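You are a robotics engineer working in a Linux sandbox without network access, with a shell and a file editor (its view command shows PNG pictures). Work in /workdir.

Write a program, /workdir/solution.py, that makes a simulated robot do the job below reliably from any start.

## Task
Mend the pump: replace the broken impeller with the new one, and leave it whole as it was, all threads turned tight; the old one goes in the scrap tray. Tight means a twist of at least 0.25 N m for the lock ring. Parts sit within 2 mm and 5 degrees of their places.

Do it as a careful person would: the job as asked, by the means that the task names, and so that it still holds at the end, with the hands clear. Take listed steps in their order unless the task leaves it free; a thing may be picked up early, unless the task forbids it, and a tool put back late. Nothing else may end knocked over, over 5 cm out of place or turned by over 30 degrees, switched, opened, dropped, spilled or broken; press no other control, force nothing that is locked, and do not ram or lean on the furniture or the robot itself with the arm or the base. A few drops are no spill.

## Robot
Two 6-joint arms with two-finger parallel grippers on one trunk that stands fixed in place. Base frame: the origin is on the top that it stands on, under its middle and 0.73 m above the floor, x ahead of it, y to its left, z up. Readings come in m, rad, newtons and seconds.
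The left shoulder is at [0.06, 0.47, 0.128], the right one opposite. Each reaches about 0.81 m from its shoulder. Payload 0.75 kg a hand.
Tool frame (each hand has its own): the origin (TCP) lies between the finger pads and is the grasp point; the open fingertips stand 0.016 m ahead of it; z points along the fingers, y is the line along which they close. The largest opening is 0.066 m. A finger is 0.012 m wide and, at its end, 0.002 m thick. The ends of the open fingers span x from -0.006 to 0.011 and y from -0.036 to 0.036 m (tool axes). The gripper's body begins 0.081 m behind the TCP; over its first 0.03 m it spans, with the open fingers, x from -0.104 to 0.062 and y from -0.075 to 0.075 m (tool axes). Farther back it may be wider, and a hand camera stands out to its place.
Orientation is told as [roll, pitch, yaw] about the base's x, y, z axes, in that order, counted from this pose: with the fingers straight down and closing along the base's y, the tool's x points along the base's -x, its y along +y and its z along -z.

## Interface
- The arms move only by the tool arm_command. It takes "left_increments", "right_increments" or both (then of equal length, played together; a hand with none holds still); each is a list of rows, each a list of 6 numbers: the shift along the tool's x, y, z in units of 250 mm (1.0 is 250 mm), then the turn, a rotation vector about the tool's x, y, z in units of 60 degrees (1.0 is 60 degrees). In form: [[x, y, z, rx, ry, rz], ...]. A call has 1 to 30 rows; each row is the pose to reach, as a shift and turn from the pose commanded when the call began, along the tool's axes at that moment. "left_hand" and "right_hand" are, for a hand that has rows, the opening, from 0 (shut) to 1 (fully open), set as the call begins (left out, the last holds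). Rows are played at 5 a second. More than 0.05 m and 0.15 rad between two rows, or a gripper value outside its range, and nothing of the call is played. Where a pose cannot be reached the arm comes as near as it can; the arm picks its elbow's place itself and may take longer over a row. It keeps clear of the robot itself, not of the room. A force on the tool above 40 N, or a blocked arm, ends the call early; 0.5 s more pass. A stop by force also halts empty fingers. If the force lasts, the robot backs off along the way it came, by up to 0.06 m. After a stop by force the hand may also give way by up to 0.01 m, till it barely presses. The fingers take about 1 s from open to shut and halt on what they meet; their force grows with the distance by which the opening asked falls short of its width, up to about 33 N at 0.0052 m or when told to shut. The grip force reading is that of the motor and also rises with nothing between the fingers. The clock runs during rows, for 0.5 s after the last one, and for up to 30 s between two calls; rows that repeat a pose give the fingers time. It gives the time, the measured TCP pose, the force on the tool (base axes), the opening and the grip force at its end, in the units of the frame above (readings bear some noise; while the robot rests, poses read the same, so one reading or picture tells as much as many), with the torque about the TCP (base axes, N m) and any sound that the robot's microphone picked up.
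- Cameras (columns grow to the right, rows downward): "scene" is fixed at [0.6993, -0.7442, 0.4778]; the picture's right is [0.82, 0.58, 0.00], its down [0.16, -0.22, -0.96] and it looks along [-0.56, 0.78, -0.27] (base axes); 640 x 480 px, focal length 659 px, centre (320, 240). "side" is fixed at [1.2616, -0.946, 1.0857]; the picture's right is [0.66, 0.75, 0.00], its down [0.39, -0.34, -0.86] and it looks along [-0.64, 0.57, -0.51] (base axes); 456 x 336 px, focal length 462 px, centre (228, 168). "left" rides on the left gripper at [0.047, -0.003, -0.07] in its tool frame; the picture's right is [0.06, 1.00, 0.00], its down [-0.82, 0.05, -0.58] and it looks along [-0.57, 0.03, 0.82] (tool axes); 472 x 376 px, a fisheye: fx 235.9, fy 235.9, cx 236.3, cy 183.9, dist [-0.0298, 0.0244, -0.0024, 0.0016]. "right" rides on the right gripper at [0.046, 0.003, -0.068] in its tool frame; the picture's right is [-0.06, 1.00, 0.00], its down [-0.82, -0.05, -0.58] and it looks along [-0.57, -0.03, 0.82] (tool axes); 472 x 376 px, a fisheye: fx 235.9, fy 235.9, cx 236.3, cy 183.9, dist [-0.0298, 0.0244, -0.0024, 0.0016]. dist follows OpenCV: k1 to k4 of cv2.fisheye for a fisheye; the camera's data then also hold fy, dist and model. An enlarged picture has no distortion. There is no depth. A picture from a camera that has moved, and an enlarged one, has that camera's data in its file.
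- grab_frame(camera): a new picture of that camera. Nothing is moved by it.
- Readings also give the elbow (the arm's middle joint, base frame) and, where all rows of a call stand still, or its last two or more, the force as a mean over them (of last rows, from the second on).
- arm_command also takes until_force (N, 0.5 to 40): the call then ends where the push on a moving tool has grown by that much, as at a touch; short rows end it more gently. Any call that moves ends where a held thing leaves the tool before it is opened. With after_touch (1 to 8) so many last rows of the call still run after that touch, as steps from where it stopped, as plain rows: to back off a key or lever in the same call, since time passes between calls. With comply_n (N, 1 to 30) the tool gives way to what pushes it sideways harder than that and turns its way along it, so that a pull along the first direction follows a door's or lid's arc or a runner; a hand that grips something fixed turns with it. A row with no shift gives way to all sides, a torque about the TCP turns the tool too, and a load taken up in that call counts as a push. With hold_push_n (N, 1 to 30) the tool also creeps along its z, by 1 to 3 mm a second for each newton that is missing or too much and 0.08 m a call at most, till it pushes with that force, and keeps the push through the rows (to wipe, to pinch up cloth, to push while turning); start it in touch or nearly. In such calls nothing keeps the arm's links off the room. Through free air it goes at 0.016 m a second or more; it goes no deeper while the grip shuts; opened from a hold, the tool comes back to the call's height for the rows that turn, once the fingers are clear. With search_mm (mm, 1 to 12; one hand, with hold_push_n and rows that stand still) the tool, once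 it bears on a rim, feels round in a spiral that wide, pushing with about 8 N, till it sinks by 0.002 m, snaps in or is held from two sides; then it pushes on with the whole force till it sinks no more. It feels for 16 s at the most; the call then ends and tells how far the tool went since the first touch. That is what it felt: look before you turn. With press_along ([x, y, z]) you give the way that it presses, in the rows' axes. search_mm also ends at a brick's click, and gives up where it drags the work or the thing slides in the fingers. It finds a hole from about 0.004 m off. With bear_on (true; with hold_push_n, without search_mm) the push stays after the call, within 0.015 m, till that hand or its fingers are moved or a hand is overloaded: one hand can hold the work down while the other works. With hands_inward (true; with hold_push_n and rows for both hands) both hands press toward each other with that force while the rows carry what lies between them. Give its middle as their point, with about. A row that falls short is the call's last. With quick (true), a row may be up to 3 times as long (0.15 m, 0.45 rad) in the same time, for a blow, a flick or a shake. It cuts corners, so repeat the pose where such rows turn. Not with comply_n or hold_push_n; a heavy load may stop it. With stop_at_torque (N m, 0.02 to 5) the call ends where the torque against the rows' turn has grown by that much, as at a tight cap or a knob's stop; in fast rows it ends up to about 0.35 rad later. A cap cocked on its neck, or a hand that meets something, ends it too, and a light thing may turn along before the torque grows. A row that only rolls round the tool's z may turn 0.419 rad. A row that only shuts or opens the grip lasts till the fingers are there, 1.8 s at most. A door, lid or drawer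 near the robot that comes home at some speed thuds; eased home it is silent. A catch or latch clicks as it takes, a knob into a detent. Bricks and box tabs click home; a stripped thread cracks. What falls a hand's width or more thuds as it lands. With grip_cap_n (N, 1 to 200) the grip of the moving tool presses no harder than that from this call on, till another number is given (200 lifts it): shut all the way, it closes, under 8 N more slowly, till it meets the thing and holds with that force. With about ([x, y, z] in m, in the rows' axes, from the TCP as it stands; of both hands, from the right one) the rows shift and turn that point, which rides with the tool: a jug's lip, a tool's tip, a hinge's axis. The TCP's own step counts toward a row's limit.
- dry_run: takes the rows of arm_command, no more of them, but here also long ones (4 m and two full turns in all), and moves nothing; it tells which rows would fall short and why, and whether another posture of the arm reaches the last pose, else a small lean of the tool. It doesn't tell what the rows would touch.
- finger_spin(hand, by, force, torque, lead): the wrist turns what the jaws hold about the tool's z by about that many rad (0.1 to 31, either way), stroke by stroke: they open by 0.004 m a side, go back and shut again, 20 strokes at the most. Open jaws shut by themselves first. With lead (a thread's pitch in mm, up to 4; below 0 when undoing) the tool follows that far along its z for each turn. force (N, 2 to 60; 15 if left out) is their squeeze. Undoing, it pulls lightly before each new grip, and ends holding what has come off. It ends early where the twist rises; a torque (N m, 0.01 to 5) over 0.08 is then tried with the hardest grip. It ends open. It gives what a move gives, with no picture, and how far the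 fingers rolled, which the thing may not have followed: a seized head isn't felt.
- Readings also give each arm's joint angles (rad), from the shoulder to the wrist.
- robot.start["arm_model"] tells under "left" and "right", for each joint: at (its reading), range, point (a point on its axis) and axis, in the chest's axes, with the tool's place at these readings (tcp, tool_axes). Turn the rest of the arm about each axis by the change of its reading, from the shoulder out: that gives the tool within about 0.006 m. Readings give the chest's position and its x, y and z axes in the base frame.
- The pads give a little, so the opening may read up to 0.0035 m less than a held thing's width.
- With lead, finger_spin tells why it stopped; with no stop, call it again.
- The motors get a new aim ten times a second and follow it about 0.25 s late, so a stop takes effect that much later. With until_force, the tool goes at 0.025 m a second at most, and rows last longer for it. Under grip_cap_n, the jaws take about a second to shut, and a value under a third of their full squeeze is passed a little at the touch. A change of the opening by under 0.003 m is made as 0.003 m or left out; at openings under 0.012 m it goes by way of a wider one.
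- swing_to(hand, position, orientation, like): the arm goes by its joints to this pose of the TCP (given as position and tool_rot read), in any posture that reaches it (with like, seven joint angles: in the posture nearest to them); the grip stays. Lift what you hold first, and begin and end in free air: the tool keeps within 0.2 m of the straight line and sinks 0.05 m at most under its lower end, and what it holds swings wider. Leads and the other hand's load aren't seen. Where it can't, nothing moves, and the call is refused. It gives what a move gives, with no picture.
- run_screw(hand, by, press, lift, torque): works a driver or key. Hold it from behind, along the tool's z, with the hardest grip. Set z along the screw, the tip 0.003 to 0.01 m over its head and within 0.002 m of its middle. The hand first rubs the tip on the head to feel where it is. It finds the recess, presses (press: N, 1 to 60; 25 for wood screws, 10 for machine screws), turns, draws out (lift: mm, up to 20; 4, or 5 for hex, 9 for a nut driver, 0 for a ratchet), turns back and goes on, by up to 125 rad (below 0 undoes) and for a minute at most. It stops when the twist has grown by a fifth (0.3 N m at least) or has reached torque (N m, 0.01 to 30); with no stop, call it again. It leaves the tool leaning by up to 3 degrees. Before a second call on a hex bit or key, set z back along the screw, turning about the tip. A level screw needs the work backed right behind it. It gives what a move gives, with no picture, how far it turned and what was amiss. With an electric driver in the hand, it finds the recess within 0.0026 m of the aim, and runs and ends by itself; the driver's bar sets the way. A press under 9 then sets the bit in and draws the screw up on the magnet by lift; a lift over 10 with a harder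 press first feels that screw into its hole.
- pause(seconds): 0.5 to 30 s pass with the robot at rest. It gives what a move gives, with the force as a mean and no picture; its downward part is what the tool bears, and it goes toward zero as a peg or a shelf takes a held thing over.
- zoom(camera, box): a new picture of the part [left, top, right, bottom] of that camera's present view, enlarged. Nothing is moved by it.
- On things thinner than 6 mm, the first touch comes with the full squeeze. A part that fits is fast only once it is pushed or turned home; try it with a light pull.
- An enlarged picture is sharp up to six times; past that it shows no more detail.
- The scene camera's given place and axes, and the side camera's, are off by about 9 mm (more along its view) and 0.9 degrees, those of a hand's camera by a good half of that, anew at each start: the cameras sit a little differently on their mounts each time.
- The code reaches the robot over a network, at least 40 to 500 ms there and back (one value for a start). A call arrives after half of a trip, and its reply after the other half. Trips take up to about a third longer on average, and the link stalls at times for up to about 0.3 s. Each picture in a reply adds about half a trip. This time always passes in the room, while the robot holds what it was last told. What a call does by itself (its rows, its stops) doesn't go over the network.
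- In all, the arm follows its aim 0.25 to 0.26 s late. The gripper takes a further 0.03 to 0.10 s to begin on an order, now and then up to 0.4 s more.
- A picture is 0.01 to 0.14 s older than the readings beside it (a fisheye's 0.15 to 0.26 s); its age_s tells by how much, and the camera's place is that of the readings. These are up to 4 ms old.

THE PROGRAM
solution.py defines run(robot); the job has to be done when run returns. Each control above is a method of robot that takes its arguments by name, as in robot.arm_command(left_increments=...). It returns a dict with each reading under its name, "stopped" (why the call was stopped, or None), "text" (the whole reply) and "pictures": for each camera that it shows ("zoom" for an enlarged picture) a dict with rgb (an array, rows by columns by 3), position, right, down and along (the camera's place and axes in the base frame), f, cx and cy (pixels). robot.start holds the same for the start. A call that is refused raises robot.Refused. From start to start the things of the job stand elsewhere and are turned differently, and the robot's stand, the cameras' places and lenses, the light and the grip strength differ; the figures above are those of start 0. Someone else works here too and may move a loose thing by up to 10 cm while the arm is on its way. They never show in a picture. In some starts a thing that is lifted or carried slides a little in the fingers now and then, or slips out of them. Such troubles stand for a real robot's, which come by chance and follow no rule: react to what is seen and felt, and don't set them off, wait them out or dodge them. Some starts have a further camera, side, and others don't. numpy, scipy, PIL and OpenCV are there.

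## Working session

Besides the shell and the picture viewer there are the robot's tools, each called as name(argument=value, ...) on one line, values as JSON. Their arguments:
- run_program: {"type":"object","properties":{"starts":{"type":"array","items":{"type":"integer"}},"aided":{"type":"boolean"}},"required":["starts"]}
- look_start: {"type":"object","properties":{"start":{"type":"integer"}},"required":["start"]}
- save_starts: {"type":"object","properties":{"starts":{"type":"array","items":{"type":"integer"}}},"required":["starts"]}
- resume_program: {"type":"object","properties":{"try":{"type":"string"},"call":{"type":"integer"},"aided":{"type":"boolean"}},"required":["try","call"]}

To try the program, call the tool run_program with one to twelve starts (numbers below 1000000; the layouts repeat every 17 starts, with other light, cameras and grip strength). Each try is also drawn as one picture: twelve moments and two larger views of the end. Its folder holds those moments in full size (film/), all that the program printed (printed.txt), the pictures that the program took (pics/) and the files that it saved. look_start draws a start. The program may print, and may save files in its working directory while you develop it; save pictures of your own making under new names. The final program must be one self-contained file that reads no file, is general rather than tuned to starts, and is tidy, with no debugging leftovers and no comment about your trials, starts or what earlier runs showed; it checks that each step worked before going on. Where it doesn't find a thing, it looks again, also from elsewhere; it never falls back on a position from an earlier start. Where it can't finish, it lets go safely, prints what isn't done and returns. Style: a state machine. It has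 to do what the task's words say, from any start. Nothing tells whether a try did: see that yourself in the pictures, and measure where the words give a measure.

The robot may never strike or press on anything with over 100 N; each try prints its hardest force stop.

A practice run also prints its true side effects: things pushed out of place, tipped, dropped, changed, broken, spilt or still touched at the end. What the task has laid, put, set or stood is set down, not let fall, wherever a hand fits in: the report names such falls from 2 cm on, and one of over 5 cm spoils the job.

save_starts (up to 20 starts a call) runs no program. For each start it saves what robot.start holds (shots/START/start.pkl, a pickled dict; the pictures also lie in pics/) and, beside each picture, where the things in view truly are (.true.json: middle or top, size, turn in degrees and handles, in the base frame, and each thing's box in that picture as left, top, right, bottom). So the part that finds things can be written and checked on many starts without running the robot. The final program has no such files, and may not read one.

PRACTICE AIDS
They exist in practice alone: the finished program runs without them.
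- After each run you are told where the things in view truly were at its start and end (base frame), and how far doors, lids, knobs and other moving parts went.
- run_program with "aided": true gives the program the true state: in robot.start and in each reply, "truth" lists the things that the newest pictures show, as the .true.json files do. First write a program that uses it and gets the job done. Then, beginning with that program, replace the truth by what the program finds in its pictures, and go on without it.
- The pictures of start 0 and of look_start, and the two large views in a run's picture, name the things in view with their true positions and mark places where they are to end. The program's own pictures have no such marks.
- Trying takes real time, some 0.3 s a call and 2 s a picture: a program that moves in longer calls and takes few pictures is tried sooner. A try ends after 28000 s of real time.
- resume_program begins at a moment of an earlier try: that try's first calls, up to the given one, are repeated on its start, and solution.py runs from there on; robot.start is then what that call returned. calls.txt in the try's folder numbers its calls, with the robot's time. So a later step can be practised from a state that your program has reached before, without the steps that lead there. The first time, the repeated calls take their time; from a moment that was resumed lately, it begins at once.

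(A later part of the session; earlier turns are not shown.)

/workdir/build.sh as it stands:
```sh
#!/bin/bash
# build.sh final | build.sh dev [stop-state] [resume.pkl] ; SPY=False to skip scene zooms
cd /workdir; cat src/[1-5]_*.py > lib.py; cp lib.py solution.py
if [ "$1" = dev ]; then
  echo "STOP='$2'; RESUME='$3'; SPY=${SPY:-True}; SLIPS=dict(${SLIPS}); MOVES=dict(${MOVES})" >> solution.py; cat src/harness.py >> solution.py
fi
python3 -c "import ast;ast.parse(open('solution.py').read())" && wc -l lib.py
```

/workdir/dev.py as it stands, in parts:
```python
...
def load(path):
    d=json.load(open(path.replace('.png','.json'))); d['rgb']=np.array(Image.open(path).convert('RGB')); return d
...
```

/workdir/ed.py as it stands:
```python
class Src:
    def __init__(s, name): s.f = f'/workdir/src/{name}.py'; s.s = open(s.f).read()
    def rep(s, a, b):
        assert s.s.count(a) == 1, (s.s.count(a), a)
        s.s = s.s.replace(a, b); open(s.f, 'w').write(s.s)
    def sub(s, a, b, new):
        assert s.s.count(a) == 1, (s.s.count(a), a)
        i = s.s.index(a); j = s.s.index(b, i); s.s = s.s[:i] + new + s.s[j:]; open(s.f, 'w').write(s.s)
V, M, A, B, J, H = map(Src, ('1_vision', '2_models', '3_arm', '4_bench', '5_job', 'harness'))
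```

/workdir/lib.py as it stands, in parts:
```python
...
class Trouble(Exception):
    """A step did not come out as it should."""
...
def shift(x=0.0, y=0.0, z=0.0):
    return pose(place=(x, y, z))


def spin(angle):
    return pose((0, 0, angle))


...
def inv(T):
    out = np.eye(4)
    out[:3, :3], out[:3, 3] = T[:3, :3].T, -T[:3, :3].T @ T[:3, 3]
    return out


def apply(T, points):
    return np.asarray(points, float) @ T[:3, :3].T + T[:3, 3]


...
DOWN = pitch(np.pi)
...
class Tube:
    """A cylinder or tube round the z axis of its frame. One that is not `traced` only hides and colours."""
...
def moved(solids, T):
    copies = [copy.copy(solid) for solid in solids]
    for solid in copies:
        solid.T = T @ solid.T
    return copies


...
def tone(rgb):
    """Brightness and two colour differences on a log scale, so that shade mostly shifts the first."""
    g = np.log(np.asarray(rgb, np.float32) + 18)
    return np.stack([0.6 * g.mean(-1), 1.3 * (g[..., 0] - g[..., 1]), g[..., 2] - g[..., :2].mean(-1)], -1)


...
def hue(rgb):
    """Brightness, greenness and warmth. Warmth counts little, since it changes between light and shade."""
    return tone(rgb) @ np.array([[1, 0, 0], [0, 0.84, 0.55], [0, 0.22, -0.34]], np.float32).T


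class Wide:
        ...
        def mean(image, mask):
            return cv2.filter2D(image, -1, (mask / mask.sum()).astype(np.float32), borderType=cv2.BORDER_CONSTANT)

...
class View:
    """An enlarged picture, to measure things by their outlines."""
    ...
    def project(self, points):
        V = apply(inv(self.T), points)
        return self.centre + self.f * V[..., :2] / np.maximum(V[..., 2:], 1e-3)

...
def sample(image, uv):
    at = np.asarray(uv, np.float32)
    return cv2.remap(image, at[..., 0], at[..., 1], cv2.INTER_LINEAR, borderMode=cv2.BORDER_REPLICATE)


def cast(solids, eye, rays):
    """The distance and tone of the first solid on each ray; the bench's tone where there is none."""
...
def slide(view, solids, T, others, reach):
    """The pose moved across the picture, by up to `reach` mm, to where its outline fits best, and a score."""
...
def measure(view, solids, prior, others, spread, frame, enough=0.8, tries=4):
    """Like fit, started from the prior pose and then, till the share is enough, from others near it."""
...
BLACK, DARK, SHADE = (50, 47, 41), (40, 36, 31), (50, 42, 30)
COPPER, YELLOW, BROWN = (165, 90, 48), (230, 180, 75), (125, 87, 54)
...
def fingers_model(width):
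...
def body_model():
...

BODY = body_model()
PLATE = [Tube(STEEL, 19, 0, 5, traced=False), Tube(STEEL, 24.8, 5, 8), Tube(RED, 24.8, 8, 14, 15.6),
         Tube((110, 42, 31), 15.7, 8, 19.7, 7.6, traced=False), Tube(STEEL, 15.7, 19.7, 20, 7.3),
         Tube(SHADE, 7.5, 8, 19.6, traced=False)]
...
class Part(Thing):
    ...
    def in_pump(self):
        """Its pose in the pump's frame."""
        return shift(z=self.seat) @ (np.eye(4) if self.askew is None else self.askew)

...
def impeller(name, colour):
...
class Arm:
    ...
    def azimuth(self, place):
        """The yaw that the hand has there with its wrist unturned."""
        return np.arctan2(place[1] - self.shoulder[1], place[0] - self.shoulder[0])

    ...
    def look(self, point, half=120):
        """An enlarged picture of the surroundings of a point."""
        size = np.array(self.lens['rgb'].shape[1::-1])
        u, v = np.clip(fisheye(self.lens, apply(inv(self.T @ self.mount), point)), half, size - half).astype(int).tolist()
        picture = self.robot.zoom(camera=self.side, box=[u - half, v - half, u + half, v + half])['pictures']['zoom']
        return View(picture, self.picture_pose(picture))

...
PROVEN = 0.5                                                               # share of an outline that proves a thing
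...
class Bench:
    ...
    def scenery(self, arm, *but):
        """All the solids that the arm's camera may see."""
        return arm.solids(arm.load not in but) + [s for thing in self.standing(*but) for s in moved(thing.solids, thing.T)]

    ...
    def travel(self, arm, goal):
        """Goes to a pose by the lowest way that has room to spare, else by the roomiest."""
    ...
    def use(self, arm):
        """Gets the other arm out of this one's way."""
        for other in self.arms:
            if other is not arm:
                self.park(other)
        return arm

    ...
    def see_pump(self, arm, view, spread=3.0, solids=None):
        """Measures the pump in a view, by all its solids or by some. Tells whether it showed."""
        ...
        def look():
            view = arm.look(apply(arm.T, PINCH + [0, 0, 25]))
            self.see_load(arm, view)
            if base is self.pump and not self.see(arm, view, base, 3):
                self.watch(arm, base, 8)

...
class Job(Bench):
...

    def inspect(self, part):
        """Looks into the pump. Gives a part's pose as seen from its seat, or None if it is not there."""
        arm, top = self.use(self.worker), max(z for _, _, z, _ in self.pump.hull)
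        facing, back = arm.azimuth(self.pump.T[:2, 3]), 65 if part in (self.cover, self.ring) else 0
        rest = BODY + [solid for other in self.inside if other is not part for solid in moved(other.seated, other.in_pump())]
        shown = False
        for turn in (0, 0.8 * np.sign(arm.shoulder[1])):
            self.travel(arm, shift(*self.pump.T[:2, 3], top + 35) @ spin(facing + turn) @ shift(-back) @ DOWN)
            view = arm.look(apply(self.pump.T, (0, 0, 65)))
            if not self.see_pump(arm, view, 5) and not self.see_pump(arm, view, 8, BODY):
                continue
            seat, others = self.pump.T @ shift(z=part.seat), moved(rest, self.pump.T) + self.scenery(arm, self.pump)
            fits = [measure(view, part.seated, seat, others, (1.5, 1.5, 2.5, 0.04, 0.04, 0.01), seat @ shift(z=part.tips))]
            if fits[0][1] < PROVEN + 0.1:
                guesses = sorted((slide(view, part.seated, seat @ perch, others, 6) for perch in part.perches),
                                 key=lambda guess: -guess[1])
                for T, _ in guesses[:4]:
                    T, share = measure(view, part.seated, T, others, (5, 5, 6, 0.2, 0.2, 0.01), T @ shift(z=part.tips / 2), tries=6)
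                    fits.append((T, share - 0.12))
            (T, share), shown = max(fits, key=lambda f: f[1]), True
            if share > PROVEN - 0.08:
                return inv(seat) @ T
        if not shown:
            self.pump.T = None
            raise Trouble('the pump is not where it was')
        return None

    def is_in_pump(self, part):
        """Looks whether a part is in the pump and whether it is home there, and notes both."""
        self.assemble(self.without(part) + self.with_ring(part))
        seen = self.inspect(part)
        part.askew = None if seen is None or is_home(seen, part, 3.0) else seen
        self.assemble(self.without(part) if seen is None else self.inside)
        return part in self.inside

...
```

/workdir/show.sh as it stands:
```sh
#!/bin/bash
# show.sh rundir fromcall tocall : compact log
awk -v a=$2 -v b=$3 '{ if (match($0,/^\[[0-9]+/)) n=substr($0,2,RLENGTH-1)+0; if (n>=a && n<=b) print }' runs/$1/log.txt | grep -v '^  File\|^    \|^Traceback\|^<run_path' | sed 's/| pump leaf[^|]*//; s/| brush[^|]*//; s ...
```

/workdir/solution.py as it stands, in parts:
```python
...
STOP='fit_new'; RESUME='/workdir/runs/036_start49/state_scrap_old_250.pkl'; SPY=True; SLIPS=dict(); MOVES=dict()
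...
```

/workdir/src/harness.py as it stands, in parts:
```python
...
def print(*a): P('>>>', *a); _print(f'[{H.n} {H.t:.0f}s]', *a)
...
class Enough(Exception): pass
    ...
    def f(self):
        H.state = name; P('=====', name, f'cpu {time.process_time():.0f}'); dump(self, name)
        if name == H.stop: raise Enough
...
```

View /tmp/m.jpg

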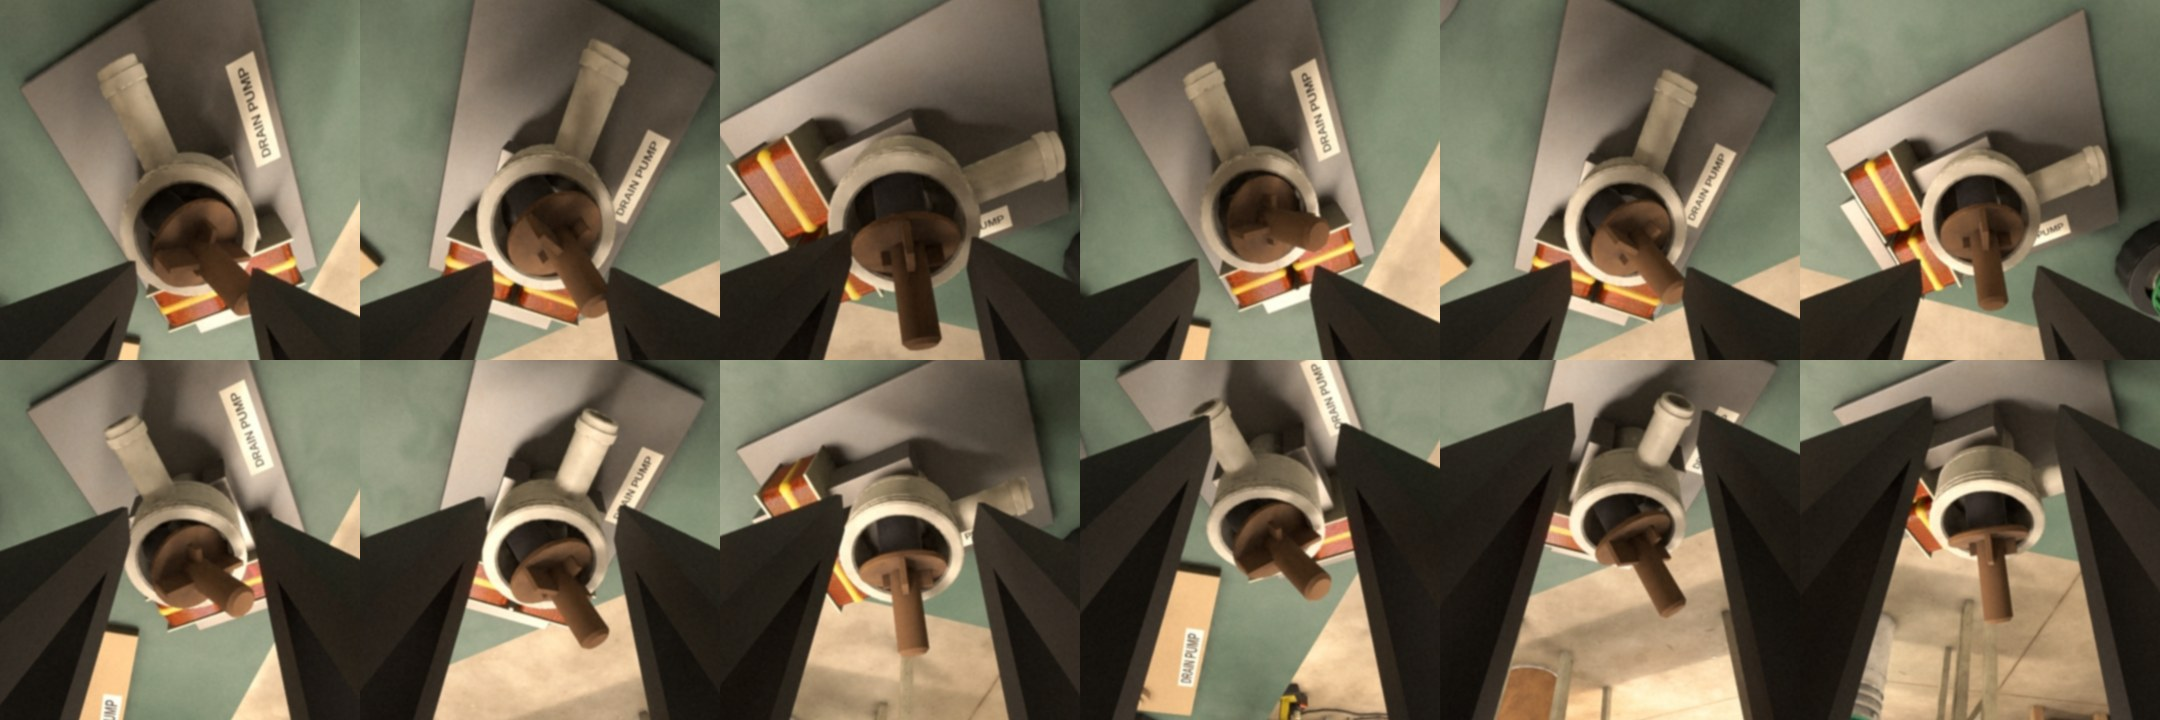

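```bash
cd /workdir && cat > t5.py <<'EOF'
import pickle, sys, time
from lib import *
np.set_printoptions(suppress=True, precision=1)
D = pickle.load(open('runs/042_start49/views.pkl','rb'))
part = impeller('old', BROWN)
def coverage(view, solids, T, others, colour):
    placed = [s for s in moved(solids, T)]
    c = view.project(apply(T, (0, 0, 40)))
    uv = c + np.stack(np.meshgrid(*[np.arange(-150, 150, 5.0)] * 2), -1).reshape(-1, 2)
    rays = view.rays(uv); own, t = cast(placed, view.T[:3, 3], rays)
    m = (own < cast(others, view.T[:3, 3], rays)[0]) & (t[:, 1] > 0.2)
    h = hue(sample(view.rgb, uv[m][:, None])[:, 0])
    return (np.linalg.norm(h[:, 1:] - hue(colour)[1:], axis=1) < 0.14).mean()
for d in D:
    v = View.__new__(View); v.T, v.f, v.centre, v.rgb = d['T'], d['f'], d['centre'], d['rgb']; v.size = np.array(v.rgb.shape[1::-1]); v.tone = tone(v.rgb)
    seat = d['pump'] @ shift(z=24); hand = moved(fingers_model(d['width']), d['arm'])
    line = str(d['tag'])
    for name, solids, extra in (('seated', part.seated, []), ('solids', part.solids, []), ('dark', part.solids, [Tube(DARK, 19.75, 51, 74.5, 19.7, traced=False), Tube(DARK, 19.7, 51.1, 51.2, traced=False)])):
        others = moved(BODY + extra, d['pump']) + hand
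        g = sorted((slide(v, solids, seat @ p, others, 6) for p in part.perches), key=lambda g: -g[1])
        fits = sorted((measure(v, solids, T, others, (5, 5, 6, 0.2, 0.2, 0.01), T @ shift(z=25), tries=6) for T, _ in g[:4]), key=lambda f: -f[1])
        line += f' | {name}'
        for T, s in fits[:2]:
            o = inv(d['pump']) @ T
            line += f' {s:.2f}/{coverage(v, solids, T, others, BROWN):.2f}{apply(o, (0, 0, 54)).round().astype(int)}'
    print(line)
EOF
time python3 t5.py
```

```text
(0, 35, 0) | seated 0.40/0.60[  2  17 100] 0.38/0.75[ 8 -7 94] | solids 0.63/0.99[ 12 -12 102] 0.55/0.99[ 12 -12 102] | dark 0.88/1.00[ 11 -11 100] 0.75/0.99[ 12 -12 101]
(0, 35, 0.8) | seated 0.50/1.00[16 -4 99] 0.40/0.79[-10   3  99] | solids 0.63/0.81[ -8  13 102] 0.54/1.00[ 16  -3 100] | dark 0.91/1.00[ 16  -3 100] 0.86/1.00[ 16  -3 100]
(0, 35, 1.6) | seated 0.51/0.70[-11   0 101] 0.32/0.72[ -9 -14 101] | solids 0.61/0.69[-14  11 100] 0.60/1.00[17 -3 99] | dark 0.78/0.99[17 -3 99] 0.70/0.99[17 -3 99]
(0, 60, 0) | seated 0.49/0.90[  9  14 107] 0.48/0.87[ 10   2 102] | solids 0.70/0.94[ 14   5 105] 0.67/0.94[  1  14 101] | dark 0.77/0.99[ 16  -2 102] 0.76/1.00[ 16  -2 101]
(0, 60, 0.8) | seated 0.57/0.79[  1  15 104] 0.57/1.00[16 -3 99] | solids 0.69/0.79[ -8  14 101] 0.65/0.79[-10  13 106] | dark 0.85/0.99[ 16  -2 100] 0.84/1.00[ 16  -3 100]
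(0, 60, 1.6) | seated 0.59/1.00[17 -3 98] 0.58/1.00[17 -3 98] | solids 0.71/0.99[17 -3 98] 0.71/0.99[18 -3 98] | dark 0.98/0.99[17 -2 98] 0.88/1.00[17 -2 98]
(40, 50, 0) | seated 0.58/1.00[16 -2 99] 0.37/0.79[ 9 21 95] | solids 0.69/0.95[ 10   9 102] 0.66/1.00[ 16  -2 100] | dark 0.83/1.00[16 -3 99] 0.81/1.00[ 16  -2 100]
(40, 50, 0.8) | seated 0.52/0.99[ 15  -2 100] 0.51/1.00[ 16  -3 100] | solids 0.66/0.97[17 -5 98] 0.62/0.75[ -9  12 103] | dark 0.81/1.00[17 -5 98] 0.79/0.98[17 -5 98]
(40, 50, 1.6) | seated 0.60/0.99[ 16  -2 101] 0.47/0.64[-21   8  97] | solids 0.67/0.67[-15   1  99] 0.65/1.00[18 -3 99] | dark 0.72/1.00[18 -3 99] 0.71/0.67[-15   2 100]
(65, 35, 0) | seated 0.65/0.98[ 16  -2 101] 0.64/1.00[15 -4 99] | solids 0.80/1.00[15 -4 99] 0.75/0.99[ 16  -3 100] | dark 0.85/1.00[15 -5 99] 0.81/0.98[ 16  -2 101]
(65, 35, 0.8) | seated 0.58/1.00[17 -4 99] 0.56/1.00[ 17  -3 100] | solids 0.68/1.00[17 -4 99] 0.66/1.00[ 17  -3 100] | dark 0.73/1.00[17 -4 99] 0.70/1.00[17 -4 99]
(65, 35, 1.6) | seated 0.53/0.98[ 15  -1 102] 0.41/0.53[ 5  0 86] | solids 0.66/1.00[ 18  -3 100] 0.66/1.00[ 18  -3 100] | dark 0.84/1.00[ 18  -3 101] 0.84/1.00[ 18  -3 100]
real	0m42.166s
user	0m41.043s
sys	0m0.389s
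```

```bash
cd /workdir && cat > /tmp/p.py <<'EOF'
from ed import *
M.rep("""BODY = body_model()
""", """BODY = body_model()
SHADOW = [Tube(DARK, 19.75, 51, 74.5, 19.7), Tube(DARK, 19.7, 51.1, 51.2)]      # of a part that is caught in the chamber
""")
J.sub("""    def inspect(self, part):""", """    def is_in_pump""", '''    def see_inside(self, arm, view, part):
        """Measures a part in its seat, or else where it may be caught. Gives its pose from the seat and the share."""
        rest = BODY + [solid for other in self.inside if other is not part for solid in moved(other.seated, other.in_pump())]
        seat, others = self.pump.T @ shift(z=part.seat), moved(rest, self.pump.T) + self.scenery(arm, self.pump)
        fits = [measure(view, part.seated, seat, others, (1.5, 1.5, 2.5, 0.04, 0.04, 0.01), seat @ shift(z=part.tips))]
        if fits[0][1] < PROVEN + 0.1:
            solids, others = part.seated if part is self.cover else part.solids, others + moved(SHADOW, self.pump.T)
            guesses = sorted((slide(view, solids, seat @ perch, others, 6) for perch in part.perches), key=lambda g: -g[1])
            for T, _ in guesses[:4]:
                T, share = measure(view, solids, T, others, (5, 5, 6, 0.2, 0.2, 0.01), T @ shift(z=part.tips / 2), tries=6)
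                fits.append((T, share - 0.16))
        T, share = max(fits, key=lambda f: f[1])
        return inv(seat) @ T, share

    def inspect(self, part):
        """Looks into the pump. Gives a part's pose as seen from its seat, or None if it is not there."""
        arm, top = self.use(self.worker), max(z for _, _, z, _ in self.pump.hull)
        back, above = (65, 35) if part in (self.cover, self.ring) else (0, 46)
        facing, shown = arm.azimuth(self.pump.T[:2, 3]), False
        for turn in (0, 0.8 * np.sign(arm.shoulder[1])):
            self.travel(arm, shift(*self.pump.T[:2, 3], top + above) @ spin(facing + turn) @ shift(-back) @ DOWN)
            view = arm.look(apply(self.pump.T, (0, 0, 65)))
            if self.see_pump(arm, view, 5) or self.see_pump(arm, view, 8, BODY):
                shown, (offset, share) = True, self.see_inside(arm, view, part)
                if share > PROVEN - 0.08:
                    return offset
        if not shown:
            self.pump.T = None
            raise Trouble('the pump is not where it was')
        return None

''')
EOF
python3 /tmp/p.py && SLIPS="" ./build.sh dev fit_new /workdir/runs/036_start49/state_scrap_old_250.pkl
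```

```text
1559 lib.py
```

resume_program(try="036_start49", call=250, aided=true)

```text
start 49: the program ran to its end; ended at 510 s after 29 calls; force stops 0; side effects: none; picture: runs/043_start49/film.png
truly, at the start (base frame, m): new impeller middle [0.042, -0.093, 0.041], turned 92.0 degrees; pump cover middle [0.135, 0.05, 0.105], turned 90.0 degrees; lock ring middle [0.135, 0.05, 0.082], turned 90.0 degrees; inlet strainer middle [0.135, 0.05, 0.133], turned 90.0 degrees; scrap tray top [0.024, 0.259, 0.004], turned 105.0 degrees; scrap tray middle [0.024, 0.259, 0.018], turned 105.0 degrees
truly, at the end (base frame, m): new impeller middle [0.042, -0.093, 0.041], turned 92.0 degrees; wear plate middle [0.193, 0.276, 0.01], turned 129.0 degrees; sealing ring middle [0.193, 0.276, 0.011], turned 130.0 degrees; pump cover middle [0.171, 0.179, 0.021], turned 123.0 degrees; lock ring middle [0.171, 0.177, 0.015], turned 5.0 degrees; inlet strainer middle [0.171, 0.179, 0.049], turned 123.0 degrees; broken impeller middle [0.022, 0.262, 0.036], turned 70.0 degrees; scrap tray top [0.024, 0.259, 0.004], turned 105.0 degrees; scrap tray middle [0.024, 0.259, 0.018], turned 105.0 degrees; pump body middle [0.158, 0.041, 0.038], turned 130.0 degrees; pump leaflet middle [-0.249, 0.034, 0.133], turned 90.0 degrees; pump parts board middle [0.014, -0.213, 0.019], turned 92.0 degrees
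[279 509s] end cpu 9
```

```bash
cd /workdir && ./show.sh 043_start49 250 290 200 | head -50
```

```text
[251 0s] ===== scrap_old cpu 0
[253 457s] see_pump pump 0.44 d [ 0.3 -0.5 0.6 -0.2 -0. -0.1] [150.7 40.1 0.6] t0.2 y39
[253 457s] see_inside old impeller 0.09 d [-0.2 -0.3 0.5 -0.1 0. 0. ] [150.8 39.8 25.1] t0.3 y39
[253 457s] see_inside old impeller 0.64 d [-0.2 -0.1 1.2 -4.5 0.2 0. ] [155.3 27. 57.4] t35.4 y44
[253 457s] see_inside old impeller 0.86 d [ 1.2 -2.2 -0.3 -7.1 -2.6 0. ] [142.9 38.9 52.1] t24.2 y38
[253 457s] see_inside old impeller 0.93 d [ 1.3 -0.9 -0.9 2.1 -9. 0. ] [143.1 38.7 52.5] t24.0 y36
[253 457s] see_inside old impeller 0.52 d [ 2.9 -5.5 -0.9 -0.5 1.6 -0. ] [164.2 28.3 57.2] t31.6 y40
[253 457s] inspected old impeller (array([ 9.6, -8.3, 23.6]), (24.0))
[253 457s] plan old impeller ('left', (53.0), '[170.4 40.7 113. ] t168.0 y4', '[ 17.9 259.6 70.4] t168.0 y-109')
[256 467s] see_pump pump 0.55 d [ 0. -0.8 1.1 0.2 0.2 -0.1] [150.5 39.8 1.1] t0.3 y39
[258 470s] see_pump pump 0.53 d [0.2 0.3 0.9 0.4 0.1 0. ] [150.9 40.3 0.9] t0.4 y39
[259 473s] settled [ 1.3 0.2 -1.1]
[261 475s] see_pump pump 0.58 d [-0.1 0. 1.1 0.1 0.2 -0.4] [150.6 40. 1.1] t0.3 y39
[263 479s] closed old impeller w 10.6 hold [-0.4 0. -1.3]
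[265 483s] see_load old impeller 0.71 d [-0.8 0.1 0.5 -0.7 2.9 0. ] [142.4 40.2 87.8] t27.0 y35
[266 483s] TRUTH picked body [158. 41.] 130.0 | new impel [-116 -134 41] t0 | wear plat [ 35 235 10] t0 | sealing r [ 35 235 11] t0 | pump cove [ 13 138 21] t0 | slip ring [ 13 137 7] t0 | lock ring [
[269 491s] patches (140, 131, 122) [(18, 262, 105)]
[271 495s] see_load old impeller 0.76 d [-0.7 0.1 0.8 0.2 0.6 -0. ] [ 17.6 262.7 51.4] t0.7 y-75
[274 503s] lowered old impeller rest -1.1 xy [0.1 0. ] f [1.6, 0.7, 4.0]
[278 509s] TRUTH released body [158. 41.] 130.0 | new impel [-116 -134 41] t0 | wear plat [ 35 235 10] t0 | sealing r [ 35 235 11] t0 | pump cove [ 13 138 21] t0 | lock ring [ 13 136 15] t0 | inlet st
[279 509s] see old impeller 0.75 d [-1. 0.7 -2. -0.2 -0.1 -0. ] [ 17. 262.6 0.8] t0.3 y-76
[279 509s] ===== fit_new cpu 9
[279 509s] >>> end cpu 9
```

```bash
cd /workdir && SLIPS="" ./build.sh dev && cp -r src /tmp/src_044 && cat > sum.sh <<'EOF'
#!/bin/bash
# sum.sh prefix : troubles and stops of a batch
for d in runs/$1_start*; do echo "## $d $(grep '  tight' $d/log.txt | tail -1 | cut -c1-30)"; grep ">>>\|STOP\|INJECT\|TRUTH trouble\|TEXT" $d/log.txt | grep -v "torque grew\|end cpu" | sed 's/| pump leaf.*//; s/np.float64//g; s/  */ /g' | cut -c1-${2:-260} | head -${3:-14}; done
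EOF
chmod +x sum.sh
```

```text
1559 lib.py
```

run_program(starts=[27,30,200,201,202,203,204,205,206,207,208,209], aided=true)

```text
start 27: the program ran to its end; ended at 895 s after 475 calls; force stops 0; side effects: none; picture: runs/044_start27/film.png
truly, at the start (base frame, m): new impeller middle [0.162, -0.207, 0.041], turned 111.0 degrees; pump cover middle [0.185, 0.0, 0.105], turned 90.0 degrees; slip ring middle [0.185, 0.0, 0.09], turned 90.0 degrees; lock ring middle [0.185, 0.0, 0.082], turned 90.0 degrees; inlet strainer middle [0.185, 0.0, 0.133], turned 90.0 degrees; scrap tray top [0.148, 0.263, 0.004], turned 79.0 degrees; pump body middle [0.185, 0.0, 0.038], turned 90.0 degrees; scrap tray middle [0.148, 0.263, 0.018], turned 79.0 degrees; pump parts board middle [0.107, -0.233, 0.019], turned 91.0 degrees
truly, at the end (base frame, m): new impeller middle [0.185, 0.001, 0.056], turned 107.0 degrees; wear plate middle [0.25, 0.127, 0.01], turned 90.0 degrees; sealing ring middle [0.25, 0.127, 0.011], turned 90.0 degrees; pump cover middle [0.073, 0.082, 0.021], turned 90.0 degrees; lock ring middle [0.073, 0.081, 0.015], turned -94.0 degrees; inlet strainer middle [0.073, 0.082, 0.049], turned 90.0 degrees; broken impeller middle [0.144, 0.265, 0.036], turned 90.0 degrees; scrap tray top [0.148, 0.263, 0.004], turned 79.0 degrees; pump body middle [0.185, 0.0, 0.038], turned 90.0 degrees; pump parts board middle [0.107, -0.233, 0.019], turned 91.0 degrees; scrap tray middle [0.148, 0.263, 0.018], turned 79.0 degrees; pump leaflet middle [-0.203, -0.009, 0.133], turned 77.0 degrees
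[47 108s] survey: the left arm saw the pump too seldom to calibrate itself
[297 534s] fit_new: the new impeller does not sit in its place
[344 627s] fit_new: the new impeller does not sit in its place
[386 714s] fit_new: the new impeller does not sit in its place
[431 804s] fit_new: the new impeller does not sit in its place
[473 889s] fit_new: the new impeller does not sit in its place
[475 895s] Not done: the pump is open and has no impeller.
[475 895s] end cpu 103

start 30: the program ran to its end; ended at 938 s after 411 calls; force stops 0; side effects: none; picture: runs/044_start30/film.png
truly, at the start (base frame, m): new impeller middle [0.123, -0.18, 0.041], turned -160.0 degrees; pump cover middle [0.135, 0.05, 0.105], turned 90.0 degrees; lock ring middle [0.135, 0.05, 0.082], turned 90.0 degrees; inlet strainer middle [0.135, 0.05, 0.133], turned 90.0 degrees; scrap tray top [0.047, 0.278, 0.004], turned 89.0 degrees; scrap tray middle [0.047, 0.278, 0.018], turned 89.0 degrees
truly, at the end (base frame, m): new impeller middle [0.135, 0.05, 0.056], turned -174.0 degrees; wear plate middle [0.186, 0.186, 0.01], turned 90.0 degrees; sealing ring middle [0.185, 0.186, 0.011], turned 89.0 degrees; pump cover middle [0.018, 0.098, 0.021], turned 90.0 degrees; lock ring middle [0.017, 0.097, 0.015], turned -93.0 degrees; inlet strainer middle [0.018, 0.098, 0.049], turned 90.0 degrees; broken impeller middle [0.049, 0.312, 0.036], turned 90.0 degrees; scrap tray top [0.047, 0.277, 0.004], turned 89.0 degrees; pump body middle [0.135, 0.05, 0.038], turned 90.0 degrees; scrap tray middle [0.047, 0.277, 0.018], turned 89.0 degrees; pump parts board middle [0.043, -0.2, 0.019], turned 89.0 degrees; pump leaflet middle [-0.26, 0.136, 0.133], turned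 88.0 degrees
[241 513s] fit_new: the new impeller does not sit in its place
[287 611s] fit_new: the new impeller does not sit in its place
[342 744s] fit_new: the new impeller does not sit in its place
[401 916s] fit_new: the new impeller does not go down to its place
[404 922s] letting go: the new impeller slipped out of the fingers
[408 929s] fit_new: the new impeller does not sit in its place
[411 938s] Not done: the pump is open and has no impeller.
[411 938s] end cpu 76

start 200: the program ran to its end; ended at 378 s after 197 calls; force stops 0; side effects: none; picture: runs/044_start200/film.png
truly, at the start (base frame, m): new impeller middle [0.123, -0.18, 0.041], turned -160.0 degrees; pump cover middle [0.135, 0.05, 0.105], turned 90.0 degrees; lock ring middle [0.135, 0.05, 0.082], turned 90.0 degrees; inlet strainer middle [0.135, 0.05, 0.133], turned 90.0 degrees; scrap tray top [0.047, 0.278, 0.004], turned 89.0 degrees; scrap tray middle [0.047, 0.278, 0.018], turned 89.0 degrees; pump body middle [0.135, 0.05, 0.038], turned 90.0 degrees
truly, at the end (base frame, m): new impeller middle [0.123, -0.18, 0.041], turned -160.0 degrees; wear plate middle [0.186, 0.185, 0.01], turned 91.0 degrees; sealing ring middle [0.186, 0.186, 0.011], turned 92.0 degrees; pump cover middle [0.019, 0.109, 0.021], turned 90.0 degrees; lock ring middle [0.018, 0.108, 0.015], turned -93.0 degrees; inlet strainer middle [0.019, 0.109, 0.049], turned 90.0 degrees; broken impeller middle [0.048, 0.312, 0.036], turned 90.0 degrees; scrap tray top [0.047, 0.277, 0.004], turned 89.0 degrees; scrap tray middle [0.047, 0.277, 0.018], turned 89.0 degrees; pump body middle [0.135, 0.05, 0.038], turned 90.0 degrees; pump leaflet middle [-0.26, 0.136, 0.133], turned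 88.0 degrees; pump parts board middle [0.043, -0.2, 0.019], turned 89.0 degrees
[190 367s] fit_new: the left arm finds no free way
[193 374s] fit_new: the left arm finds no free way
[194 374s] fit_new: the left arm finds no free way
[195 374s] fit_new: the left arm finds no free way
[196 374s] fit_new: the left arm finds no free way
[197 374s] Not done: the pump is open and has no impeller.
[197 374s] end cpu 34

start 201: the program ran to its end; ended at 1083 s after 463 calls; force stops 0; side effects: none; picture: runs/044_start201/film.png
truly, at the start (base frame, m): new impeller middle [0.207, -0.135, 0.041], turned 95.0 degrees; pump cover middle [0.185, 0.05, 0.105], turned 90.0 degrees; lock ring middle [0.185, 0.05, 0.082], turned 90.0 degrees; inlet strainer middle [0.185, 0.05, 0.133], turned 90.0 degrees; scrap tray top [0.083, 0.256, 0.004], turned 59.0 degrees; pump body middle [0.185, 0.05, 0.038], turned 90.0 degrees; scrap tray middle [0.083, 0.256, 0.018], turned 59.0 degrees; pump parts board middle [0.115, -0.22, 0.019], turned 95.0 degrees
truly, at the end (base frame, m): new impeller middle [0.185, 0.05, 0.056], turned 95.0 degrees; pump cover middle [0.185, 0.049, 0.105], turned 87.0 degrees; slip ring middle [0.185, 0.05, 0.09], turned 86.0 degrees; lock ring middle [0.185, 0.05, 0.082], turned 78.0 degrees; inlet strainer middle [0.185, 0.049, 0.133], turned 87.0 degrees; broken impeller middle [0.08, 0.258, 0.036], turned 90.0 degrees; scrap tray top [0.083, 0.255, 0.004], turned 59.0 degrees; scrap tray middle [0.083, 0.255, 0.018], turned 59.0 degrees; pump parts board middle [0.115, -0.22, 0.019], turned 95.0 degrees; pump body middle [0.185, 0.05, 0.038], turned 90.0 degrees
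[242 540s] fit_new: the new impeller does not sit in its place
[463 1082s] The pump is mended.
[463 1082s] end cpu 78

start 202: the program ran to its end; ended at 834 s after 441 calls; force stops 0; side effects: none; picture: runs/044_start202/film.png
truly, at the start (base frame, m): new impeller middle [0.042, -0.093, 0.041], turned 92.0 degrees; pump cover middle [0.135, 0.05, 0.105], turned 90.0 degrees; lock ring middle [0.135, 0.05, 0.082], turned 90.0 degrees; inlet strainer middle [0.135, 0.05, 0.133], turned 90.0 degrees; scrap tray top [0.024, 0.259, 0.004], turned 105.0 degrees; scrap tray middle [0.024, 0.259, 0.018], turned 105.0 degrees
truly, at the end (base frame, m): new impeller middle [0.135, 0.05, 0.056], turned -137.0 degrees; wear plate middle [0.135, 0.05, 0.08], turned 88.0 degrees; sealing ring middle [0.135, 0.05, 0.081], turned 91.0 degrees; pump cover middle [0.135, 0.049, 0.105], turned 87.0 degrees; slip ring middle [0.135, 0.05, 0.09], turned 86.0 degrees; lock ring middle [0.135, 0.05, 0.082], turned 67.0 degrees; inlet strainer middle [0.135, 0.049, 0.133], turned 87.0 degrees; broken impeller middle [0.023, 0.266, 0.036], turned 91.0 degrees; scrap tray top [0.024, 0.259, 0.004], turned 105.0 degrees; scrap tray middle [0.024, 0.259, 0.018], turned 105.0 degrees; pump parts board middle [0.014, -0.213, 0.019], turned 92.0 degrees
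[217 388s] fit_new: the new impeller is not where it was
[441 834s] The pump is mended.
[441 834s] end cpu 66

start 203: the program ran to its end; ended at 799 s after 422 calls; force stops 0; side effects: none; picture: runs/044_start203/film.png
truly, at the start (base frame, m): new impeller middle [0.0, -0.201, 0.041], turned 146.0 degrees; pump cover middle [0.135, 0.05, 0.105], turned 90.0 degrees; lock ring middle [0.135, 0.05, 0.082], turned 90.0 degrees; inlet strainer middle [0.135, 0.05, 0.133], turned 90.0 degrees; scrap tray top [0.135, 0.265, 0.004], turned 108.0 degrees; scrap tray middle [0.135, 0.265, 0.018], turned 108.0 degrees; pump body middle [0.135, 0.05, 0.038], turned 90.0 degrees
truly, at the end (base frame, m): new impeller middle [0.135, 0.05, 0.056], turned 147.0 degrees; wear plate middle [0.135, 0.05, 0.08], turned 90.0 degrees; sealing ring middle [0.135, 0.049, 0.081], turned 89.0 degrees; pump cover middle [0.135, 0.049, 0.105], turned 81.0 degrees; slip ring middle [0.135, 0.049, 0.09], turned 62.0 degrees; lock ring middle [0.135, 0.05, 0.082], turned 76.0 degrees; inlet strainer middle [0.135, 0.049, 0.133], turned 81.0 degrees; broken impeller middle [0.135, 0.271, 0.036], turned 90.0 degrees; scrap tray top [0.135, 0.265, 0.004], turned 108.0 degrees; scrap tray middle [0.135, 0.265, 0.018], turned 108.0 degrees; pump parts board middle [0.012, -0.229, 0.019], turned 92.0 degrees
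[422 798s] The pump is mended.
[422 798s] end cpu 69

start 204: the program ran to its end; ended at 689 s after 405 calls; force stops 0; side effects: none; picture: runs/044_start204/film.png
truly, at the start (base frame, m): new impeller middle [0.167, -0.095, 0.041], turned 113.0 degrees; pump cover middle [0.185, 0.05, 0.105], turned 90.0 degrees; slip ring middle [0.185, 0.05, 0.09], turned 90.0 degrees; lock ring middle [0.185, 0.05, 0.082], turned 90.0 degrees; inlet strainer middle [0.185, 0.05, 0.133], turned 90.0 degrees; scrap tray top [0.151, 0.262, 0.004], turned 66.0 degrees; pump body middle [0.185, 0.05, 0.038], turned 90.0 degrees; scrap tray middle [0.151, 0.262, 0.018], turned 66.0 degrees; pump parts board middle [0.13, -0.212, 0.019], turned 95.0 degrees
truly, at the end (base frame, m): new impeller middle [0.185, 0.05, 0.056], turned 112.0 degrees; pump cover middle [0.185, 0.049, 0.105], turned 89.0 degrees; slip ring middle [0.185, 0.049, 0.09], turned 89.0 degrees; lock ring middle [0.185, 0.05, 0.082], turned 74.0 degrees; inlet strainer middle [0.185, 0.049, 0.133], turned 89.0 degrees; broken impeller middle [0.151, 0.265, 0.036], turned 90.0 degrees; scrap tray top [0.151, 0.262, 0.004], turned 66.0 degrees; scrap tray middle [0.151, 0.262, 0.018], turned 66.0 degrees; pump parts board middle [0.13, -0.212, 0.019], turned 95.0 degrees; pump body middle [0.185, 0.05, 0.038], turned 90.0 degrees
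[405 688s] The pump is mended.
[405 688s] end cpu 55

start 205: the program ran to its end; ended at 960 s after 448 calls; force stops 0; side effects: none; picture: runs/044_start205/film.png
truly, at the start (base frame, m): new impeller middle [0.213, -0.203, 0.041], turned -171.0 degrees; pump cover middle [0.185, 0.0, 0.105], turned 90.0 degrees; slip ring middle [0.185, 0.0, 0.09], turned 90.0 degrees; lock ring middle [0.185, 0.0, 0.082], turned 90.0 degrees; inlet strainer middle [0.185, 0.0, 0.133], turned 90.0 degrees; scrap tray top [0.175, 0.294, 0.004], turned 90.0 degrees; scrap tray middle [0.175, 0.294, 0.018], turned 90.0 degrees; pump body middle [0.185, 0.0, 0.038], turned 90.0 degrees
truly, at the end (base frame, m): new impeller middle [0.185, 0.002, 0.056], turned 152.0 degrees; wear plate middle [0.185, 0.001, 0.08], turned 89.0 degrees; sealing ring middle [0.185, 0.0, 0.081], turned 89.0 degrees; pump cover middle [0.186, 0.0, 0.105], turned 90.0 degrees; slip ring middle [0.186, 0.0, 0.09], turned 90.0 degrees; lock ring middle [0.185, 0.001, 0.082], turned 149.0 degrees; inlet strainer middle [0.186, 0.0, 0.133], turned 90.0 degrees; broken impeller middle [0.175, 0.296, 0.036], turned 90.0 degrees; scrap tray top [0.175, 0.294, 0.004], turned 90.0 degrees; scrap tray middle [0.175, 0.294, 0.018], turned 90.0 degrees; pump parts board middle [0.078, -0.234, 0.019], turned 92.0 degrees
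[111 220s] open_top: the lock ring slipped out of the fingers
[448 960s] The pump is mended.
[448 960s] end cpu 80

start 206: the program ran to its end; ended at 792 s after 409 calls; force stops 0; side effects: none; picture: runs/044_start206/film.png
truly, at the start (base frame, m): new impeller middle [0.066, -0.156, 0.041], turned 103.0 degrees; pump cover middle [0.185, 0.05, 0.105], turned 90.0 degrees; lock ring middle [0.185, 0.05, 0.082], turned 90.0 degrees; inlet strainer middle [0.185, 0.05, 0.133], turned 90.0 degrees; scrap tray top [0.111, 0.255, 0.004], turned 114.0 degrees; scrap tray middle [0.111, 0.255, 0.018], turned 114.0 degrees; pump body middle [0.185, 0.05, 0.038], turned 90.0 degrees
truly, at the end (base frame, m): new impeller middle [0.184, 0.05, 0.056], turned 100.0 degrees; sealing ring middle [0.185, 0.049, 0.081], turned 101.0 degrees; pump cover middle [0.185, 0.049, 0.105], turned 90.0 degrees; slip ring middle [0.185, 0.049, 0.09], turned 89.0 degrees; lock ring middle [0.185, 0.05, 0.082], turned 94.0 degrees; inlet strainer middle [0.185, 0.049, 0.133], turned 90.0 degrees; broken impeller middle [0.108, 0.261, 0.036], turned 90.0 degrees; scrap tray top [0.111, 0.254, 0.004], turned 114.0 degrees; scrap tray middle [0.111, 0.254, 0.018], turned 114.0 degrees; pump parts board middle [0.08, -0.209, 0.019], turned 86.0 degrees; pump body middle [0.185, 0.05, 0.038], turned 90.0 degrees
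[409 792s] The pump is mended.
[409 792s] end cpu 59

start 207: the program ran to its end; ended at 842 s after 435 calls; force stops 0; side effects: none; picture: runs/044_start207/film.png
truly, at the start (base frame, m): new impeller middle [0.111, -0.175, 0.041], turned -3.0 degrees; pump cover middle [0.135, 0.0, 0.105], turned 90.0 degrees; slip ring middle [0.135, 0.0, 0.09], turned 90.0 degrees; lock ring middle [0.135, 0.0, 0.082], turned 90.0 degrees; inlet strainer middle [0.135, 0.0, 0.133], turned 90.0 degrees; scrap tray top [0.032, 0.176, 0.004], turned 86.0 degrees; pump body middle [0.135, 0.0, 0.038], turned 90.0 degrees; pump parts board middle [0.082, -0.232, 0.019], turned 92.0 degrees; scrap tray middle [0.032, 0.176, 0.018], turned 86.0 degrees
truly, at the end (base frame, m): new impeller middle [0.135, 0.0, 0.056], turned -3.0 degrees; wear plate middle [0.135, 0.0, 0.08], turned 85.0 degrees; sealing ring middle [0.135, 0.0, 0.081], turned 83.0 degrees; pump cover middle [0.135, -0.001, 0.105], turned 83.0 degrees; slip ring middle [0.135, -0.001, 0.09], turned 81.0 degrees; lock ring middle [0.135, 0.0, 0.082], turned 60.0 degrees; inlet strainer middle [0.135, -0.001, 0.133], turned 83.0 degrees; broken impeller middle [0.031, 0.183, 0.036], turned 90.0 degrees; scrap tray top [0.032, 0.176, 0.004], turned 86.0 degrees; pump parts board middle [0.082, -0.232, 0.019], turned 92.0 degrees; scrap tray middle [0.032, 0.176, 0.018], turned 86.0 degrees
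[435 842s] The pump is mended.
[435 842s] end cpu 70

start 208: the program ran to its end; ended at 847 s after 416 calls; force stops 0; side effects: none; picture: runs/044_start208/film.png
truly, at the start (base frame, m): new impeller middle [0.141, -0.158, 0.041], turned -161.0 degrees; pump cover middle [0.185, 0.05, 0.105], turned 90.0 degrees; slip ring middle [0.185, 0.05, 0.09], turned 90.0 degrees; lock ring middle [0.185, 0.05, 0.082], turned 90.0 degrees; inlet strainer middle [0.185, 0.05, 0.133], turned 90.0 degrees; scrap tray top [0.184, 0.298, 0.004], turned 108.0 degrees; pump body middle [0.185, 0.05, 0.038], turned 90.0 degrees; scrap tray middle [0.184, 0.298, 0.018], turned 108.0 degrees; pump parts board middle [0.097, -0.222, 0.019], turned 81.0 degrees
truly, at the end (base frame, m): new impeller middle [0.185, 0.05, 0.056], turned -161.0 degrees; wear plate middle [0.185, 0.05, 0.08], turned 88.0 degrees; sealing ring middle [0.185, 0.05, 0.081], turned 89.0 degrees; pump cover middle [0.185, 0.049, 0.105], turned 87.0 degrees; slip ring middle [0.185, 0.049, 0.09], turned 87.0 degrees; lock ring middle [0.185, 0.05, 0.082], turned 77.0 degrees; inlet strainer middle [0.185, 0.049, 0.133], turned 87.0 degrees; broken impeller middle [0.182, 0.3, 0.036], turned 97.0 degrees; scrap tray top [0.184, 0.298, 0.004], turned 108.0 degrees; scrap tray middle [0.184, 0.298, 0.018], turned 108.0 degrees; pump parts board middle [0.097, -0.222, 0.019], turned 81.0 degrees; pump body middle [0.185, 0.05, 0.038], turned 90.0 degrees
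[416 846s] The pump is mended.
[416 846s] end cpu 54

start 209: the program ran to its end; ended at 726 s after 413 calls; force stops 0; side effects: none; picture: runs/044_start209/film.png
truly, at the start (base frame, m): new impeller middle [0.288, -0.037, 0.018], turned -45.0 degrees; pump cover middle [0.185, 0.05, 0.105], turned 90.0 degrees; lock ring middle [0.185, 0.05, 0.082], turned 90.0 degrees; inlet strainer middle [0.185, 0.05, 0.133], turned 90.0 degrees; scrap tray top [0.131, 0.281, 0.004], turned 102.0 degrees; scrap tray middle [0.131, 0.281, 0.018], turned 102.0 degrees; pump body middle [0.185, 0.05, 0.038], turned 90.0 degrees; pump parts board middle [0.123, -0.222, 0.019], turned 94.0 degrees
truly, at the end (base frame, m): new impeller middle [0.185, 0.051, 0.056], turned 161.0 degrees; pump cover middle [0.185, 0.05, 0.105], turned 89.0 degrees; slip ring middle [0.185, 0.05, 0.09], turned 81.0 degrees; lock ring middle [0.185, 0.051, 0.082], turned 80.0 degrees; inlet strainer middle [0.185, 0.05, 0.133], turned 89.0 degrees; broken impeller middle [0.128, 0.285, 0.036], turned 91.0 degrees; scrap tray top [0.131, 0.281, 0.004], turned 102.0 degrees; scrap tray middle [0.131, 0.281, 0.018], turned 102.0 degrees; pump parts board middle [0.123, -0.222, 0.019], turned 94.0 degrees; pump body middle [0.185, 0.051, 0.038], turned 90.0 degrees
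[413 726s] The pump is mended.
[413 726s] end cpu 74
```

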